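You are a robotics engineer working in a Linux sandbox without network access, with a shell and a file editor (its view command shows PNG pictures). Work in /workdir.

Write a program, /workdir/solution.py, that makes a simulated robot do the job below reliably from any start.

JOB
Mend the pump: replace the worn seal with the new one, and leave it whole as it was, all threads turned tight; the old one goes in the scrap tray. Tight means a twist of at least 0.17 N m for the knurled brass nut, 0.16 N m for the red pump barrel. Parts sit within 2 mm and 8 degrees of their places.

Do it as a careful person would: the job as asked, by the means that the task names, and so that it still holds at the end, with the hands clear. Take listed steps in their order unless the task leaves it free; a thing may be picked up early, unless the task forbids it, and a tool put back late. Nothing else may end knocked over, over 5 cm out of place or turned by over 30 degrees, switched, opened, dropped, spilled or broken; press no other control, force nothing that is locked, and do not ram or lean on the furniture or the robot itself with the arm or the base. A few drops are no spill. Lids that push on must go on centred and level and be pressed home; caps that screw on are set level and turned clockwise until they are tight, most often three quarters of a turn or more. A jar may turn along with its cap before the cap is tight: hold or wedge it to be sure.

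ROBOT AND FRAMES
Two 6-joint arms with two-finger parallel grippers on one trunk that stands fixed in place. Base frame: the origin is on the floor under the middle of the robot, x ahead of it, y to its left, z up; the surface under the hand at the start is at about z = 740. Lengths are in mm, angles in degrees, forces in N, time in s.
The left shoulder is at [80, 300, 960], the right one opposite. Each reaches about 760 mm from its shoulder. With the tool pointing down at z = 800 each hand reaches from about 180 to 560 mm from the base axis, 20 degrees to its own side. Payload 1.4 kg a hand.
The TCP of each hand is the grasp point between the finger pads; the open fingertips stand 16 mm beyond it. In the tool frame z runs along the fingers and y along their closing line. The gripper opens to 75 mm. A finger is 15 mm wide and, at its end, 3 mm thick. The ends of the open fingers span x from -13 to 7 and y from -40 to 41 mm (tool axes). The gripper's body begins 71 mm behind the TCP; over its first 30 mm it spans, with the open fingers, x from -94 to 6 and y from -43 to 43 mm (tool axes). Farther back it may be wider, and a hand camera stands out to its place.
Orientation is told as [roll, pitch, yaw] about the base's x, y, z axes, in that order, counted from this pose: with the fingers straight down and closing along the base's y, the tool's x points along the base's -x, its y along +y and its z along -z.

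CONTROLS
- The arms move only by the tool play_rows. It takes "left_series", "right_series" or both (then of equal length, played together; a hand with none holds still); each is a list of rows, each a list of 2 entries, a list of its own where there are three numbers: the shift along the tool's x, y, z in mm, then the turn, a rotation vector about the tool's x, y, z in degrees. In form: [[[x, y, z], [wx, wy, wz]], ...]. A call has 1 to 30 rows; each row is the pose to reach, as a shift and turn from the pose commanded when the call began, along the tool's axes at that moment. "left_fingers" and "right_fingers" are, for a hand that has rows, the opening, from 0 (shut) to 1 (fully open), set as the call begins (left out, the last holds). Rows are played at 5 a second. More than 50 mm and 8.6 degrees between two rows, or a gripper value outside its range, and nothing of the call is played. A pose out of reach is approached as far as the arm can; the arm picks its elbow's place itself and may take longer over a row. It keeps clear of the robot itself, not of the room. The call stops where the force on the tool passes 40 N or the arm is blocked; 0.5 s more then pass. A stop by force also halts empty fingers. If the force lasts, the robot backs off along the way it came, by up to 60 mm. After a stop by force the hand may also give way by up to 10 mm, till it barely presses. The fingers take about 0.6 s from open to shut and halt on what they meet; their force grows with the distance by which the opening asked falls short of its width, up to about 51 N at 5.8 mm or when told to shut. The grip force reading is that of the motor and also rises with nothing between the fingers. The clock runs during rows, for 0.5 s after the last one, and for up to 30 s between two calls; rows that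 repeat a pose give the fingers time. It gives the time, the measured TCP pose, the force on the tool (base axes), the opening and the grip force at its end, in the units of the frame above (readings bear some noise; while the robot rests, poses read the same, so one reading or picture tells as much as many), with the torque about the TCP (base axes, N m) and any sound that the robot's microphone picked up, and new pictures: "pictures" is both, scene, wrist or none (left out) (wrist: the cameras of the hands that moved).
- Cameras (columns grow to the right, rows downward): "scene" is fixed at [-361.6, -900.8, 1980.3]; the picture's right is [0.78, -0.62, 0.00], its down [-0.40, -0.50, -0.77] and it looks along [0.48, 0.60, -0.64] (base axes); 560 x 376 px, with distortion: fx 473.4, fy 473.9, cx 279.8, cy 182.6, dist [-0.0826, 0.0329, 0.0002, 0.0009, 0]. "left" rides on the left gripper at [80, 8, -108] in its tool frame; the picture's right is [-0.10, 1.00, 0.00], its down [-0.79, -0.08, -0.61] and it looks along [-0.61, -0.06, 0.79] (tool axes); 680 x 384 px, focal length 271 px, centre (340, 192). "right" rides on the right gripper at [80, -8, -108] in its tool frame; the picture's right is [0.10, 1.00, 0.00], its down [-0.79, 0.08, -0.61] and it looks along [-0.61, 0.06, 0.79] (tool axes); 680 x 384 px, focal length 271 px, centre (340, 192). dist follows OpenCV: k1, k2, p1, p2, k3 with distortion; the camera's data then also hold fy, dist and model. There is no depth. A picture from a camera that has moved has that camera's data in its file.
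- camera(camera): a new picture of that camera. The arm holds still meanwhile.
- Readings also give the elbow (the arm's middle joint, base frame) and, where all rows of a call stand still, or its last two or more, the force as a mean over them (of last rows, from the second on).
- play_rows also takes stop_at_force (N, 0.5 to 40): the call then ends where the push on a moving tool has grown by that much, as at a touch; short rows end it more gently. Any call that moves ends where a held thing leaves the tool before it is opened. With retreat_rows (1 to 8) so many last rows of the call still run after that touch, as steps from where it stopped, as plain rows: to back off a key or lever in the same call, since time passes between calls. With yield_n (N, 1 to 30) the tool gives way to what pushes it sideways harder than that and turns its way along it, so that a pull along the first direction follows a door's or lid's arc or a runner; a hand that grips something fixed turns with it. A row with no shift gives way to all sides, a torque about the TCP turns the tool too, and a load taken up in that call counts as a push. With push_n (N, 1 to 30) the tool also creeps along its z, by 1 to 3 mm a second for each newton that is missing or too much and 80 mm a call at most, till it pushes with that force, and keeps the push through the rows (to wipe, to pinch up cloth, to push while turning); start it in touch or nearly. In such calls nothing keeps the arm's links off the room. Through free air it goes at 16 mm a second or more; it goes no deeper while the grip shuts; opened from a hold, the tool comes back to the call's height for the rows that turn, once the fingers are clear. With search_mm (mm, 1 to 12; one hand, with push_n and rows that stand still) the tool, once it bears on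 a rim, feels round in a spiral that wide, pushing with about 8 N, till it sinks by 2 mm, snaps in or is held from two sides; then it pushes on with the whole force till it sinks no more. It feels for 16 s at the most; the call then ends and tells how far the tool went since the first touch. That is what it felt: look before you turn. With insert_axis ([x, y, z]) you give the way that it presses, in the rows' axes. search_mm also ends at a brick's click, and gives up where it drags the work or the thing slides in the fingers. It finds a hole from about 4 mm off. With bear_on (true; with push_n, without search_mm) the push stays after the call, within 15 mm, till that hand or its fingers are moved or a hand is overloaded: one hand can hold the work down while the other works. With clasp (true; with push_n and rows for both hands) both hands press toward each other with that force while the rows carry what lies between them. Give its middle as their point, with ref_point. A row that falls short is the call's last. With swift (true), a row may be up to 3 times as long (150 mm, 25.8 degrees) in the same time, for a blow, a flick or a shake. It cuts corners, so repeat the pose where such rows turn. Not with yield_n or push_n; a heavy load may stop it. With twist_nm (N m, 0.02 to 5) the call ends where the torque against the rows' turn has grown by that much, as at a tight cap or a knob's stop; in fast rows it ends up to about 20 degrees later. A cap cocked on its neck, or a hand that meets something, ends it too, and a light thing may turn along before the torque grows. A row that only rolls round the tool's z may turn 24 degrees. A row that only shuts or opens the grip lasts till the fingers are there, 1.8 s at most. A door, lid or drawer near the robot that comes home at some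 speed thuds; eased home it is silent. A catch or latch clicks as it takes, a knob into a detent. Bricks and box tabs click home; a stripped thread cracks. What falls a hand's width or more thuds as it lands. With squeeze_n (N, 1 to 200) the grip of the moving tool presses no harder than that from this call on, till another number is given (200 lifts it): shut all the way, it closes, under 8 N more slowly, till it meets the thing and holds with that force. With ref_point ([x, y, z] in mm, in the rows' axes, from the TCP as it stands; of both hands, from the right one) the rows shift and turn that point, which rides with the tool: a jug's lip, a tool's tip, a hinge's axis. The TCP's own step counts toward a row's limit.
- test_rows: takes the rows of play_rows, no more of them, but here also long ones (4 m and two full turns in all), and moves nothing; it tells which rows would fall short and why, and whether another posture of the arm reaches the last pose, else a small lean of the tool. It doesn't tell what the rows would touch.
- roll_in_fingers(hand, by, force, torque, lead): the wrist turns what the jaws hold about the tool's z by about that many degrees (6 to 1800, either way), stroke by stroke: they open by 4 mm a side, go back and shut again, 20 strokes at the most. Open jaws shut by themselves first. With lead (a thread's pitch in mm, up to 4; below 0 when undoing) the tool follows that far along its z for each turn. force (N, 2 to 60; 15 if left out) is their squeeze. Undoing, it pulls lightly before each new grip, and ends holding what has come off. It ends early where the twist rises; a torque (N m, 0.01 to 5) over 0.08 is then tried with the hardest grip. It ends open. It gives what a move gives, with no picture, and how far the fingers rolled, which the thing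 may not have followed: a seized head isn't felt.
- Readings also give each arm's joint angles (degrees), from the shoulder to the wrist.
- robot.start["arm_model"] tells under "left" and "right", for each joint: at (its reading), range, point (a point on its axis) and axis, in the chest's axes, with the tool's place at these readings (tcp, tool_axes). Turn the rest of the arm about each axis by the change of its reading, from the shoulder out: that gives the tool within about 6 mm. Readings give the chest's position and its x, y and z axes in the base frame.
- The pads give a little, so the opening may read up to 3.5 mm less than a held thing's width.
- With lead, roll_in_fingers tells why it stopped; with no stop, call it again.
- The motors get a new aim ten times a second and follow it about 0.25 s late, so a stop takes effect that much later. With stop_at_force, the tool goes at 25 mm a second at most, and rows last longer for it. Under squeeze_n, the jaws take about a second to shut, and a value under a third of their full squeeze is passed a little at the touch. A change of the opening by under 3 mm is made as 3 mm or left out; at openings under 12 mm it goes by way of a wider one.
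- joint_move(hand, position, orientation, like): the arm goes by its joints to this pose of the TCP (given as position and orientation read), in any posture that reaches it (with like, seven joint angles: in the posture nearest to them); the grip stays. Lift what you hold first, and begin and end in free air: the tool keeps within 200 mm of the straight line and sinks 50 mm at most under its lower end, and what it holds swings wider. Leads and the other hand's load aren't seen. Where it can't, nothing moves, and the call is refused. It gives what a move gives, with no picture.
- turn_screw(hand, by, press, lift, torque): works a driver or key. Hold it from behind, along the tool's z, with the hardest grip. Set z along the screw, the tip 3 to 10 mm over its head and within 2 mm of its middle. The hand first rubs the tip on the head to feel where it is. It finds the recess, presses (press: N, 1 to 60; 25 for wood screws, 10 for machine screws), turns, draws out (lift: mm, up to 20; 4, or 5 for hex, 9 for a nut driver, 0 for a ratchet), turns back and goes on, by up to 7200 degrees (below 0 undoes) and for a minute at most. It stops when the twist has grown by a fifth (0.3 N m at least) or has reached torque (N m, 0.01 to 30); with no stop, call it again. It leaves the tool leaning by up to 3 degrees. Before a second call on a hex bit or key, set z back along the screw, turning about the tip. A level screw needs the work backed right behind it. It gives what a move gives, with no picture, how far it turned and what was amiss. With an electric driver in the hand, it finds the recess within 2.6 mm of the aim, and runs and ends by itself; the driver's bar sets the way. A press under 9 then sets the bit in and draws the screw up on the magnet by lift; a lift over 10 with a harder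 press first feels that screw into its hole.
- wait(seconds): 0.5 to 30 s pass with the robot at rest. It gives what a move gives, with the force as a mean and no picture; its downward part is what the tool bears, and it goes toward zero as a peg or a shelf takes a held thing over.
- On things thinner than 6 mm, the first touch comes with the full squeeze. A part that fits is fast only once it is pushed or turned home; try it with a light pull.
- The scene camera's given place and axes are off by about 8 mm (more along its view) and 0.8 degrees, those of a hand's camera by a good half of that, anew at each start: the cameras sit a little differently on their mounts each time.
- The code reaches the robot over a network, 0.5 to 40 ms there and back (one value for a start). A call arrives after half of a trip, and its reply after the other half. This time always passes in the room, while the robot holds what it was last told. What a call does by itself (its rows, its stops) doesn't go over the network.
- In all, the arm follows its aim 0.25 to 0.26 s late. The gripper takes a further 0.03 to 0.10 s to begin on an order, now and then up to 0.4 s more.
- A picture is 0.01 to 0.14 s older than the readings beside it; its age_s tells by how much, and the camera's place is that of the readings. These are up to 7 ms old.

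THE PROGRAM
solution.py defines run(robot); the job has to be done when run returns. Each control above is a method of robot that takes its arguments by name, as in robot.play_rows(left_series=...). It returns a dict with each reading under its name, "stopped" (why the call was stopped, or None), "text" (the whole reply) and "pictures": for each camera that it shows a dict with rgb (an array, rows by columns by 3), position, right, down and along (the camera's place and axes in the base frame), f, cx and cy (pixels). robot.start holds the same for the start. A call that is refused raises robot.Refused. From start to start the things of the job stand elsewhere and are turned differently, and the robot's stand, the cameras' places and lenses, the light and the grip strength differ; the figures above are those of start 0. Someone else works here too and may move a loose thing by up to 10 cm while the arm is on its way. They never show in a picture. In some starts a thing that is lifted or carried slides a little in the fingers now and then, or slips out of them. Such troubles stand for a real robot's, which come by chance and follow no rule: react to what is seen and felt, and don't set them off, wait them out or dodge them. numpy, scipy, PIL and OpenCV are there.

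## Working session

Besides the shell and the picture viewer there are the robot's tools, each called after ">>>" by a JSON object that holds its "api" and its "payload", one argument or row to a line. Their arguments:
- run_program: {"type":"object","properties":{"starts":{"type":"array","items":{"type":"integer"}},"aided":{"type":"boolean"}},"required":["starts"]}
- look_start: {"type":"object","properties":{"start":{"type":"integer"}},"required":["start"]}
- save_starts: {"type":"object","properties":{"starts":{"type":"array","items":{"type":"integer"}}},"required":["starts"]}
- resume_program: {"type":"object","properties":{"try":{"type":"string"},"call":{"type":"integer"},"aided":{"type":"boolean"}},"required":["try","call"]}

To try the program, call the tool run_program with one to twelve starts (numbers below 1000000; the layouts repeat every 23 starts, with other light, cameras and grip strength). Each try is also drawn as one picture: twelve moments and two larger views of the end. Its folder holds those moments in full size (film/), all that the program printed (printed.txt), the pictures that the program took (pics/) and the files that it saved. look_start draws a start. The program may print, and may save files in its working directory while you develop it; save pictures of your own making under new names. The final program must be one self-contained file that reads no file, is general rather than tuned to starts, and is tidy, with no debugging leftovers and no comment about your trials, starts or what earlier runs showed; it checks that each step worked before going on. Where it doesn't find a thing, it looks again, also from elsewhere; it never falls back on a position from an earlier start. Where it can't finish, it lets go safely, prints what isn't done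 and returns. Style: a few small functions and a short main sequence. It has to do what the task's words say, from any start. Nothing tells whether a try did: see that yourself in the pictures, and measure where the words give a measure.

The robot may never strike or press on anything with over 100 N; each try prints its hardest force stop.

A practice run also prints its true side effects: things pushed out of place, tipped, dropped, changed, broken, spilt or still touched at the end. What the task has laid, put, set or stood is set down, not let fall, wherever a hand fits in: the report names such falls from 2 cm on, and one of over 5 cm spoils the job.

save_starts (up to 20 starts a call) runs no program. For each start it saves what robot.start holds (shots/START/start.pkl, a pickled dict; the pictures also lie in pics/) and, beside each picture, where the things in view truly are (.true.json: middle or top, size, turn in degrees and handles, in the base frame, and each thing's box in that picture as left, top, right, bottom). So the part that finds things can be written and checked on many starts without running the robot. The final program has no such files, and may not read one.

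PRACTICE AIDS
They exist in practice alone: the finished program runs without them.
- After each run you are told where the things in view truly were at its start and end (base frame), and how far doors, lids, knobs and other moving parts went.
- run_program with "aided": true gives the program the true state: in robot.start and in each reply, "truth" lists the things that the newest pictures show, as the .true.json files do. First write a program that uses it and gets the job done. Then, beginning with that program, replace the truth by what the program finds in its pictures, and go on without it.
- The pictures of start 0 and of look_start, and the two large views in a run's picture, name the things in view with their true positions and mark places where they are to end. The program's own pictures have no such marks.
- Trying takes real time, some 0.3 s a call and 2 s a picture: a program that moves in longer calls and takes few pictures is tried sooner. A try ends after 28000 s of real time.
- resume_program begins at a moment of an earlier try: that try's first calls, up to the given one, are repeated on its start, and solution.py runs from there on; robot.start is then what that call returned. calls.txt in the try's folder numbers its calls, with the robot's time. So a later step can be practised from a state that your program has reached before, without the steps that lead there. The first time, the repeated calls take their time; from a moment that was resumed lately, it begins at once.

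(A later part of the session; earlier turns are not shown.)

```bash
cd /workdir/dev; wc -l p1_base.py p2_hand.py p3_job.py; cat p1_base.py
```

```text
  368 p1_base.py
  186 p2_hand.py
  656 p3_job.py
 1210 total
"""Replaces the worn cup seal of a hand pump, guided by the hand cameras."""
from contextlib import suppress
from copy import copy
from dataclasses import dataclass
from itertools import product

import cv2
import numpy as np
from numpy.linalg import norm
from scipy.optimize import least_squares
from scipy.spatial.transform import Rotation

TABLE = 740.0
UP = np.array([0.0, 0.0, 1.0])
DOWN = np.diag([-1.0, 1.0, -1.0])


class Trouble(Exception):
    """A step cannot be completed."""


class Setback(Trouble):
    """A step has gone wrong in a way that another attempt may mend."""


# ---------------------------------------------------------------- geometry

def turn(vector):
    return Rotation.from_rotvec(vector, degrees=True).as_matrix()


def angle(matrix):
    return Rotation.from_matrix(matrix).as_rotvec(degrees=True)


def bearing(vector):
    return np.degrees(np.arctan2(vector[1], vector[0]))


class Pose:
    def __init__(self, p=(0, 0, 0), R=np.eye(3)):
        self.p, self.R = np.array(p, float), R

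    def __matmul__(self, other):
        if isinstance(other, Pose):
            return Pose(self.p + self.R @ other.p, self.R @ other.R)
        return other @ self.R.T + self.p

    def inv(self):
        return Pose(-self.R.T @ self.p, self.R.T)

    def moved(self, shift, rotation=(0, 0, 0)):
        return Pose(self.p + shift, turn(rotation) @ self.R)

    def steps_to(self, other, mm, degrees=7.0):
        shift, rotation = other.p - self.p, angle(other.R @ self.R.T)
        n = int(max(1, np.ceil(norm(shift) / mm), np.ceil(norm(rotation) / degrees)))
        return [self.moved(shift * k / n, rotation * k / n) for k in range(1, n + 1)]


def upright(point, yaw=0.0):
    return Pose(point, turn(UP * yaw))


def grasp(tips, lean):
    """The tool in an upright part's frame, with the fingertips `tips` above the part's foot."""
    R = turn([0, -lean, 0]) @ DOWN
    return Pose(UP * tips - R @ [lean / 6 - 2, 0, 16], R)


def lean_of(hold):
    return -angle(hold.R @ DOWN)[1]


def lathe(*profile, n=48):
    a = np.linspace(0, 2 * np.pi, n, endpoint=False)
    return np.vstack([np.c_[r * np.cos(a), r * np.sin(a), np.full(n, z)] for r, z in profile])


def box(xs, ys, zs):
    return np.stack(np.meshgrid(xs, ys, zs), -1).reshape(-1, 3).astype(float)


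# ---------------------------------------------------------------- the things of the job
# A body is (points of a convex shape, RGB weights that make it brighter than its background, layer);
# it hides the bodies of its own and of lower layers. A mark is (points, the colour to be seen there).

BLUE, BRIGHT, RED, DARK = (-1, 0, 1), (.5, .5, 0), (1, -1.6, 0), (-1, 0, .5)
GREEN, GREY, BRASS, SHADE = (-1, 1, 0), (-.4, 0, 1), (.2, 1, -1.8), (-.5, -.5, 0)


@dataclass(eq=False)
class Thing:
    name: str
    bodies: list
    marks: list
    bulk: list  # upright cylinders to keep clear of: x, y, radius, height


@dataclass(eq=False)
class Part(Thing):
    width: float
    seat: float  # height of its foot in the whole pump
    tips: float  # height of the fingertips above its foot, for carrying
    pinch: float = 0  # the opening asked for carrying
    deeper: float = 0  # how much lower they grip it on the rod
    pitch: float = 0
    travel: float = 0  # length of its thread
    rod_lean: float = 15  # of the hand
    leans: tuple = (19, 24, 28, 35, 10, 0)  # for carrying; the large ones reach far, the small ones near

    @property
    def rod_hold(self):
        return grasp(self.tips - self.deeper, self.rod_lean)

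    def pinched(self, width):
        """Its bodies between fingers that are so far apart."""
        scale = min(1, (width + .3) / self.width) if self is SEAL else 1
        return [(points * [1, scale, 1], colour, layer) for points, colour, layer in self.bodies]


def spot(colour, radius, z):
    return [(lathe((radius, z), (radius / 2, z), n=5), colour), (lathe((27, z), n=12), 'wood')]


SEAL = Part('new seal', [(lathe((13, 0), (14, 1.5), (14.05, 9.5)), GREEN, 5)], spot('green', 10, 6), [(0, 0, 15, 10)],
            width=28, seat=115, tips=1.4, pinch=23.6)
WORN = Part('worn seal', [(lathe((13.9, 1.5), (14.5, 10)), SHADE, 5)], spot('dark', 9, 7), [(0, 0, 15, 10)],
            width=29, seat=115, tips=1)
SPREADER = Part('spreader', [(lathe((11, 0), (11, 16)), GREY, 5), (lathe((3.3, 16), n=16), SHADE, 6)],
                spot('grey', 8, 10), [(0, 0, 11, 16)], width=21, seat=118, tips=10.5, deeper=-1)
NUT = Part('nut', [(lathe((12.5, .7), (12.5, 9)), BRASS, 7), (lathe((3.3, 9), n=16), SHADE, 8)],
           spot('brass', 9, 6), [(0, 0, 13, 9)], width=25, seat=134, tips=1.4, deeper=5.4, pitch=1, travel=6.3)
BARREL = Part('barrel', [(lathe((17.5, 0), (17.5, 13.4)), RED, 10), (lathe((16.6, 13.4), (16.6, 102.4)), RED, 10),
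                         (lathe((18.1, 102.4), (18.1, 119.7), (16.6, 121.2)), DARK, 11),
                         (lathe((8, 121.2), (8, 128)), None, 12)],
              [(lathe((9, 5), (9, 40), (9, 80), n=4), 'red'), (lathe((9, 118), n=4), 'dark'), (lathe((34, 0), n=12), 'wood')],
              [(0, 0, 20, 128)], width=33, seat=50, tips=56, pitch=1.5, travel=4.6, rod_lean=20, leans=(20, 26))
PUMP = Thing('pump', [(box((-38, 38), (-62.4, 62.4), (1.2, 6.9)), BLUE, 0)]
             + [(lathe((4.35, 6.9), (4.35, 12), n=16) + bolt, BRIGHT, 0) for bolt in box((-28.3, 28.3), (-52.6, 52.6), 0)]
             + [(box(xs, (-23, 23), (7, 41)), None, 1) for xs in ((-27, -16), (16, 27))]
             + [(box((-12, 12), (-45, 45), (10, 35)), None, 1), (lathe((18, 35), (18, 50)), None, 1),
                (lathe((4, 50), (4, 108)), None, 2), (lathe((12.9, 108), (12.9, 114)), None, 2)],
             [(box((-31, 31), (-40, -30, 30, 40), 7), 'blue'), (lathe((8, 65), (8, 100), (8, 135), n=3), 'red'),
              (np.r_[box((-50, 50), (-50, 0, 50), 0), box((-25, 25), (-75, 75), 0)], 'wood')],
             [(0, 0, 20, 145), (0, -25, 30, 42), (0, 25, 30, 42)] + [(x, y, 12, 12) for x in (-28, 28) for y in (-52, 52)])
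STUD = [(lathe((12.9, 114.8)), GREY, 3), (lathe((3.1, 115), (3.1, 138.4), (2.3, 141)), GREY, 4)]
STUD_TOP, NUT_TOP, SEAL_TOP = 141.0, 143.0, 125.0
TRAY = Thing('scrap tray', [(np.vstack([lathe((8, 21.5), n=12) + c for c in box((-29.5, 29.5), (-42, 42), 0)]), BLUE, 0)],
             [(box((-27, 0, 27), (-40, -14, 14, 40), 18), 'grey'),
              (np.r_[box((-58, 58), (-40, 0, 40), 11), box((-25, 25), (-70, 70), 11)], 'wood')],
             [(0, -17, 44, 22), (0, 17, 44, 22)])

TIP = np.array([[6.4, 7.5, -11.2], [6.5, 2.65, 16], [5.7, .15, 16], [-4.65, .1, 16], [-17.1, .1, 1.9], [6.5, .1, -11.2]])
SHANK = np.array([[6.4, 7.5, -11.2], [-17.1, .1, 1.9], [6.5, .1, -11.2], [7, 29, -65], [-60, 0, -46], [7, 0, -65], [-60, 29, -65]])
PALM = [(box((-94, 6), (-60, 60), (-100, -66)), None, 1)]


def placed(bodies, pose):
    return [(pose @ points, colour, layer) for points, colour, layer in bodies]


def fingers(width, sides=(-1, 1)):
    return [((points + [0, width / 2, 0]) * [1, side, 1], colour, layer)
            for points, colour, layer in ((TIP, DARK, 0), (SHANK, None, 1)) for side in sides]


def envelope(width):
    """Points on the underside of the fingers, the gripper's body and its camera."""
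    across = np.linspace(-1, 1, 6)
    return np.r_[box((-5, 6), (-width / 2 - 3, width / 2 + 3), 16), box((-25, -10, 6), across * (width / 2 + 9), -10),
                 box(np.linspace(-60, 6, 4), across * (width / 2 + 20), -45),
                 box(np.linspace(-94, 6, 6), across * 55, -71), box((30, 60, 80, 100), (-12, 8, 28), -92)]


# ---------------------------------------------------------------- seeing

def best(fits):
    return max(fits, key=lambda fit: fit[1])


class View:
    """A white-balanced picture, the pose of its camera, and the regions that the hand hides."""

    def __init__(self, picture, gain, camera):
        self.rgb, self.camera = picture['rgb'] * np.float32(gain), camera
        self.f, self.centre = picture['f'], np.array([picture['cx'], picture['cy']]) - .5
        self.masks, self.load, self.colours = [], [], None

    def seen_from(self, camera):
        view = copy(self)
        view.camera = camera
        return view

    def pixels(self, points):
        return self.f * points[..., :2] / np.maximum(points[..., 2:], 1) + self.centre

    def hull(self, points):
        return cv2.convexHull(self.pixels(points).astype(np.float32))

    def hulls(self, bodies, pose):
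        return [self.hull(self.camera.inv() @ pose @ points) for points, _, _ in bodies]

    def classify(self):
        rgb = cv2.GaussianBlur(self.rgb, (0, 0), .8)
        r, g, b = np.log(rgb + 4).transpose(2, 0, 1)
        r, b, light = r - g, b - g, rgb.mean(2)
        seen = np.pad(np.ones(np.array(light.shape) - 2, np.uint8), 1)
        for hull in self.masks + self.load:
            cv2.fillConvexPoly(seen, np.int32(hull), 0)
        colours = dict(wood=(abs(r - .28) < .09) & (abs(b + .42) < .12) & (light > 50), green=(r < -.3) & (b < -.35),
                       brass=(abs(r - .45) < .35) & (b < -.9), red=r > .95, blue=(r < .03) & (b > -.1),
                       grey=(abs(r - .1) < .1) & (b > -.3) & (light > 55), dark=(abs(r - .3) < .3) & (light < 65))
        return {name: pixels & (seen > 0) for name, pixels in colours.items()}

    def sample(self, image, points):
        uv = np.clip(np.round(self.pixels(self.camera.inv() @ points)), 0, np.array(image.shape[::-1]) - 1).astype(int)
        return image[uv[..., 1], uv[..., 0]]

    def shows(self, colour, points):
        self.colours = self.colours or self.classify()
        return self.sample(self.colours[colour], points)

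    def search(self, marks, places):
        """Pose and score of the place where the picture best shows the marks' colours."""
        found = None, 0
        for yaw in range(-90, 90, 10):
            left, score = places, np.ones(len(places))
            for points, colour in marks:
                score = score * self.shows(colour, left[:, None] + upright((0, 0, 0), yaw) @ points).mean(1)
                left, score = left[score > .15], score[score > .15]
            if len(left) and score.max() > found[1]:
                top = left[np.argmax(score)]
                found = upright(left[(score > .9 * score.max()) & (norm(left - top, axis=1) < 20)].mean(0), yaw), score.max()
        return found

    def outline(self, bodies, pose, step=2.5):
        """Visible outline samples of each body: its contrast image, model points, outward normals."""
        seen = [pose @ points for points, _, _ in bodies]
        hulls = [self.hull(points) for points in seen]
        for k, (points, colour, layer) in enumerate(bodies):
            if colour is None:
                continue
            uv = self.pixels(seen[k])
            i = cv2.convexHull(uv.astype(np.float32), returnPoints=False).ravel()
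            j = np.roll(i, -1)
            side = uv[j] - uv[i]
            length = norm(side, axis=1)
            ends = np.r_[0, np.cumsum(length)]
            s = np.arange(step / 2, ends[-1], max(step, ends[-1] / 400))
            e = np.searchsorted(ends, s) - 1
            t = ((s - ends[e]) / length[e])[:, None]
            model = points[i[e]] * (1 - t) + points[j[e]] * t
            normal = np.c_[side[e, 1], -side[e, 0]] / length[e, None]
            uv = self.pixels(pose @ model)
            free = np.all((uv > 3) & (uv < np.array(self.rgb.shape[1::-1]) - 4), axis=1)
            before = [hulls[m] for m, body in enumerate(bodies) if m != k and body[2] >= max(layer, 1)]
            for hull in self.masks + self.load + before:
                free &= np.array([cv2.pointPolygonTest(hull, point, True) < -2 for point in uv.tolist()], bool)
            if free.sum() > 1:
                yield self.rgb @ np.float32(colour), model[free], normal[free]

    @staticmethod
    def edges(image, uv, normal, reach):
        """The steepest fall of the image along each normal, and whether it is a clear edge."""
        s = np.arange(-reach - 1.5, reach + 1.6, .5)
        profile = 0
        for along in (-1, 0, 1):
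            at = np.float32((uv + along * normal[:, ::-1] * [-1, 1])[:, None] + s[:, None] * normal[:, None])
            profile = profile + cv2.remap(image, at, None, cv2.INTER_LINEAR, borderMode=cv2.BORDER_REPLICATE) / 3
        fall = (profile[:, :-4] + profile[:, 1:-3] - profile[:, 3:-1] - profile[:, 4:]) / 2
        s = s[2:-2]
        k = 1 + np.argmax((fall * np.exp(-.5 * (s / reach) ** 2))[:, 1:-1], axis=1)
        a, b, c = (fall[np.arange(len(k)), k + d] for d in (-1, 0, 1))
        offset = s[k] + .5 * np.clip((a - c) / np.minimum(2 * (a - 2 * b + c), -1e-6), -1, 1)
        return uv + offset[:, None] * normal, b > max(2, .3 * np.median(b))

    def best_shift(self, bodies, pose, span):
        score = np.zeros((2 * span + 1, 2 * span + 1))
        score[span, span] = 1
        for image, model, normal in self.outline(bodies, pose, 4):
            image = cv2.GaussianBlur(image, (0, 0), 1.5)
            gx, gy = (np.pad(cv2.Sobel(image, -1, *d) / 8, span) for d in ((1, 0), (0, 1)))
            for (u, v), n in zip(np.round(self.pixels(pose @ model)).astype(int), normal):
                window = np.s_[v:v + 2 * span + 1, u:u + 2 * span + 1]
                score += np.clip(-gx[window] * n[0] - gy[window] * n[1], -3, 6)
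        return np.array(np.unravel_index(np.argmax(score), score.shape)[::-1]) - span

    def planes(self, bodies, pose, reach):
        """For each outline sample: its model point, the plane of the edge near it (scaled to pixels), and its clarity."""
        pose = self.camera.inv() @ pose
        for image, model, normal in self.outline(bodies, pose):
            found, clear = self.edges(image, self.pixels(pose @ model), normal, reach)
            across = np.c_[normal * self.f, ((self.centre - found) * normal).sum(1)] / (pose @ model)[:, 2:] @ self.camera.R.T
            yield model, across, across @ self.camera.p, clear

    def fit(self, bodies, guess, mm, degrees, span, *others):
        """The pose near the guess where the bodies' outline meets the edges, and the share that does."""
        spread = np.r_[np.broadcast_to(mm, 3), np.broadcast_to(degrees, 3)]
        pose = lambda d: guess.moved(d[:3], d[3:])
        soft = lambda e: np.sign(e) * np.sqrt(np.log1p(e * e))
        seen = self.camera.inv() @ guess
        shift = self.best_shift(bodies, seen, span) * (seen @ bodies[0][0])[:, 2].mean() / self.f
        d = np.r_[self.camera.R[:, :2] @ shift, 0, 0, 0]
        for reach in (6, 4, 2.5, 2):
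            samples = [sample for view in (self, *others) for sample in view.planes(bodies, pose(d), reach)]
            if not samples:
                return guess, 0.0
            model, across, offset, clear = map(np.concatenate, zip(*samples))
            miss = lambda d: ((pose(d) @ model * across).sum(1) - offset)[clear]
            d = least_squares(lambda d: np.r_[soft(miss(d) * 5 / reach), d / spread], d).x
        return pose(d), np.sum(abs(miss(d)) < .7) / len(model)


# ---------------------------------------------------------------- the arm

class Arm:
    """Kinematics of one arm, from the model that the robot gives."""

    def __init__(self, start, side):
        model = start['arm_model'][side]
        self.used = [k for k, axis in enumerate(model['axis']) if any(axis)]
        chest = Pose(start['chest position'], np.array(start['chest axes']).T)
        self.points = chest @ np.array(model['point'])[self.used]
        self.axes = np.array(model['axis'])[self.used] @ chest.R.T
        self.axes /= norm(self.axes, axis=1)[:, None]
        self.rest, self.limits = np.array(model['at'])[self.used], np.array(model['range'])[self.used]
        self.tool = chest @ Pose(model['tcp'], Rotation.from_matrix(np.array(model['tool_axes']).T).as_matrix())

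    def forward(self, q):
        """Tool pose and Jacobian."""
        link, points, axes = Pose(), [], []
        for point, axis, R in zip(self.points, self.axes, turn(self.axes * (q - self.rest)[:, None])):
            points.append(link @ point)
            axes.append(link.R @ axis)
            link = link @ Pose(point - R @ point, R)
        tool = link @ self.tool
        return tool, np.c_[np.radians(np.cross(axes, tool.p - np.array(points))), axes].T

    def solve(self, pose, q, margin=0.0):
        """Joint angles for the pose, or None if it is out of reach."""
        for _ in range(15):
            tool, jacobian = self.forward(q)
            miss = np.r_[pose.p - tool.p, angle(pose.R @ tool.R.T)]
            if norm(miss) < .01:
                return q
            step = np.linalg.lstsq(jacobian, miss, rcond=None)[0]
            q = np.clip(q + step * min(1, 40 / abs(step).max()), *(self.limits + [margin, -margin]).T)
        return None

    def reaches(self, pose):
        q = self.solve(pose, self.rest, 3)
        return q is not None and q[2] < 160

    def outward(self, point):
        return bearing(point - self.points[0])

    def drawn_in(self, pose):
        """The pose, moved towards the shoulder as far as it takes to reach it."""
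        inward = turn(UP * self.outward(pose.p)) @ [-1, 0, 0]
        for distance in range(0, 150, 6):
            if self.reaches(pose.moved(inward * distance)):
                return pose.moved(inward * distance)
        raise Trouble('a pose is out of reach')

    def angles(self, pose, q):
        q = self.solve(pose, q)
        return self.solve(self.drawn_in(pose), self.rest, 3) if q is None else q
```

```bash
cd /workdir/dev; cat p2_hand.py
```

```text
class Hand:
    """One hand. Poses are true ones; `error` and `twist` tell them from what the motors read."""

    FRICTION = np.array([.3, .6, .5, .4, .5, .45])
    SOFTNESS = np.degrees(np.degrees(1e-3)) / np.array([80, 80, 80, 10, 10, 10])
    SHIVER = np.array([.6, 2, -1.6, 1.5, 1.5, .8])
    MOST_SAG = np.array([.5, .7, 1.2, 1.8, .7, .7])
    FINE, WRIST = [1, 3, 4], [0, 0, 0, 1, 1, 0]
    TRUNK = 262  # the wrist keeps ahead of this x
    WOOD = np.array([150, 112, 72])

    def __init__(self, robot, side):
        self.robot, self.side, self.arm = robot, side, Arm(robot.start, side)
        self.error, self.twist, self.gain = Pose(), Pose(), 1
        self.held = self.hold = None
        self.note(robot.start)
        self.aim, self.goal, self.lead, self.sag = self.read, self.read, np.zeros(6), np.zeros(6)
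        picture = robot.start['pictures'][side]
        axes = Rotation.from_matrix(np.array([picture['right'], picture['down'], picture['along']]).T)
        self.mount = self.read.inv() @ Pose(picture['position'], axes.as_matrix())

    def note(self, reply):
        value = lambda name: np.array(reply[f'{self.side}_{name}'], float)
        self.read = Pose(value('position'), Rotation.from_euler('xyz', value('orientation'), degrees=True).as_matrix() @ DOWN)
        self.width, self.torque, self.q = value('width'), value('torque'), value('joint angles')[self.arm.used]
        self.stopped = reply['stopped']
        if 'commanded pose is now the measured' in reply['text']:
            self.aim, self.goal, self.lead = self.read, self.read, np.zeros(6)

    def as_true(self, pose):
        pose = pose @ self.twist
        return Pose(pose.p + self.error.p, self.error.R @ pose.R)

    def as_read(self, pose):
        return Pose(pose.p - self.error.p, self.error.R.T @ pose.R) @ self.twist.inv()

    @property
    def pose(self):
        return self.as_true(self.read)

    @property
    def part(self):
        return self.pose @ self.hold.inv()

    def correct(self, true):
        read = self.read @ self.twist
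        self.error = Pose(true.p - read.p, true.R @ read.R.T)

    def reaches(self, pose):
        pose = self.as_read(pose)
        return (pose @ np.array([-20, 0, -200]))[0] > self.TRUNK and self.arm.reaches(pose)

    def play(self, aims, opening=None, **options):
        if opening is not None:
            options[self.side + '_fingers'] = min(opening / 75, 1)
        aims = [step for a, b in zip([self.aim, *aims], aims) for step in a.steps_to(b, 48, 8.4)]
        for first in range(0, len(aims), 30):
            rows = [self.aim.inv() @ aim for aim in aims[first:first + 30]]
            options[self.side + '_series'] = [[row.p.tolist(), angle(row.R).tolist()] for row in rows]
            reply = self.robot.play_rows(**options)
            self.aim = aims[first + len(rows) - 1]
            self.note(reply)
            if self.held and (self.width < 8 or 'left the tool' in str(self.stopped)):
                self.lose()
            if self.stopped:
                break

    def go(self, *poses, mm=25.0, degrees=7.0, push=0.0, **options):
        """Straight moves. Each joint is led by the dead band of its friction, and by what a downward push bends it."""
        path, aims = [self.goal], []
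        for pose in poses:
            path += path[-1].steps_to(self.as_read(pose), mm, degrees)
        q = self.arm.angles(self.goal, self.q)
        for pose in path[1:]:
            before, q = q, self.arm.angles(pose, q)
            self.lead = self.lead + (np.sign(q - before) * self.FRICTION - self.lead) * (1 - np.exp(-abs(q - before) / .3))
            bend = -push * self.leverage(q)[2] * self.SOFTNESS if push else 0
            aims.append(self.arm.forward(q + self.lead + self.sag + bend)[0])
        self.goal = self.arm.forward(q)[0]
        self.play(aims, **options)

    def shiver(self, q, amplitude, free=True):
        """Comes to the joint angles with a fading shiver, which frees joints from their friction; in free air, learns their sag."""
        self.goal, middle = self.arm.forward(q)[0], q + self.lead + self.sag
        self.play([self.arm.forward(middle + amplitude * (1 - k / 12) * (-1) ** k)[0] for k in range(13)])
        miss = free * (self.lead == 0) * (q - self.arm.angles(self.read, self.q))
        self.sag = np.clip(self.sag + .6 * miss, -self.MOST_SAG, self.MOST_SAG)

    def settle(self, pose, within):
        """Fine positioning by all joints; it needs a few millimetres of room all round."""
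        pose = self.as_read(pose)
        for _ in range(3):
            if norm(pose.p - self.read.p) > within:
                self.lead = np.zeros(6)
                self.shiver(self.arm.angles(pose, self.q), self.SHIVER)

    def leverage(self, q):
        """How the held part's foot moves with each joint."""
        tool, jacobian = self.arm.forward(q)
        return jacobian[:3] + np.radians(np.cross(jacobian[3:].T, tool.R @ self.hold.inv().p)).T

    def trim(self, shift, free=True):
        """Moves the held part's foot by a few millimetres: sideways by the wrist, up or down by the shoulder."""
        q = self.arm.angles(self.read, self.q)
        q[self.FINE] += np.linalg.solve(self.leverage(q)[:, self.FINE], shift)
        self.lead = self.FRICTION * [0, -np.sign(shift[2]), 0, 0, 0, 0]
        self.shiver(q, self.SHIVER * self.WRIST, free)

    def sink(self, depth):
        """Lowers the held part by the shoulder alone, so that no other joint jerks, and lets the wrist shiver it in."""
        q, aim = self.arm.angles(self.read, self.q), self.arm.angles(self.aim, self.q)
        self.lead = aim - q - self.sag
        self.lead[1] = max(self.lead[1], self.FRICTION[1])
        q[1] -= depth / self.leverage(q)[2, 1]
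        self.play([self.arm.forward(step)[0] for step in np.linspace(aim, q + self.lead + self.sag, 7)[1:]])
        self.shiver(q, self.SHIVER * self.WRIST, free=False)

    def travel(self, pose, above, opening=None):
        """Up, across at a safe height, and down."""
        points = envelope(75) if self.held is None else np.r_[envelope(75), [self.hold.inv().p]]
        lifted = lambda pose: pose.moved(UP * max(0, TABLE + above - (pose @ points)[:, 2].min()))
        start, end = (self.arm.angles(self.as_read(lifted(end)), self.arm.rest) for end in (self.as_true(self.goal), pose))
        across = [lifted(self.as_true(self.arm.forward(q)[0])) for q in np.linspace(start, end, 5)]
        self.go(lifted(self.as_true(self.goal)))
        self.go(*across, pose, opening=opening)

    def grip(self, part, hold, opening=0):
        """Shuts the fingers as far as that opening, and tells whether their width is right for the part."""
        self.play([self.aim] * (4 if opening else 1), opening, squeeze_n=200)
        if -(18 if part is SEAL else 3.5) < self.width - part.width < 4.5:
            self.held, self.hold = part, hold
        return self.held is not None

    def clench(self, squeeze=200):
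        self.play([self.aim] * 2, 0, squeeze_n=squeeze)

    def holds_well(self):
        """Whether the held part has neither slid down nor been squashed."""
        part = self.held
        return self.hold.p[2] < part.tips + (23 if part is BARREL else 20.5) and self.width > part.width - 7.5

    def lose(self):
        part, self.held = self.held, None
        raise Setback(f'the {part.name} is not in the fingers')

    def release(self, opening):
        self.held = None
        self.play([self.aim], opening)

    def relax(self):
        """Takes the strain off the arm."""
        self.goal, self.lead = self.read, np.zeros(6)
        self.play(self.aim.steps_to(self.arm.forward(self.arm.angles(self.read, self.q) + self.sag)[0], 10))

    def look(self):
        """A new view. It also tells whether the held part has slid in the fingers."""
        view = View(self.robot.camera(camera=self.side)['pictures'][self.side], self.gain, self.pose @ self.mount)
        view.masks = view.hulls(fingers(self.width) + PALM, self.pose)
        if self.held:
            bodies, near = self.held.pinched(self.width), view.seen_from(self.hold @ self.mount)
            if self.held is BARREL:
                red = near.shows('red', box(-17, 0, np.arange(-50, 130)))
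                slide = np.argmax(np.correlate(red, [1] * 102 + [-1] * 17)) - 50
                found, share = near.fit(bodies, Pose(UP * slide), (2, 1, 2), (2, 3, .01), 8)
            else:
                found, share = near.fit(bodies, Pose(), (2, .5, 1), (.01, 3, .01), 14)
            if self.held is SEAL and share < .6 and not near.shows('green', bodies[0][0] * .8).any():
                self.lose()
            if share > .6 and (norm(angle(found.R)) > 6 or self.held is BARREL and norm(found.p) > 3):
                self.hold = found.inv() @ self.hold
            elif share > .6 and norm(found.p) > 1.6:
                self.hold = Pose(-found.p) @ self.hold
            view.load = view.hulls(bodies, self.part)
        return view

    def calibrate(self):
        """Finds the camera's white balance and its true place on the hand, seeing the fingers before the bare table."""
        self.gain = self.gain * self.WOOD / np.median(self.look().rgb[:110, 200:480], axis=(0, 1))
        view = self.look().seen_from(Pose())
        view.masks = []
        tool, share = best(view.fit(fingers(self.width), self.mount.inv().moved(UP * z), 6, .5, 12) for z in (-8, 0, 8))
        if share > .75:
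            self.mount = tool.inv()
        return share > .75
```

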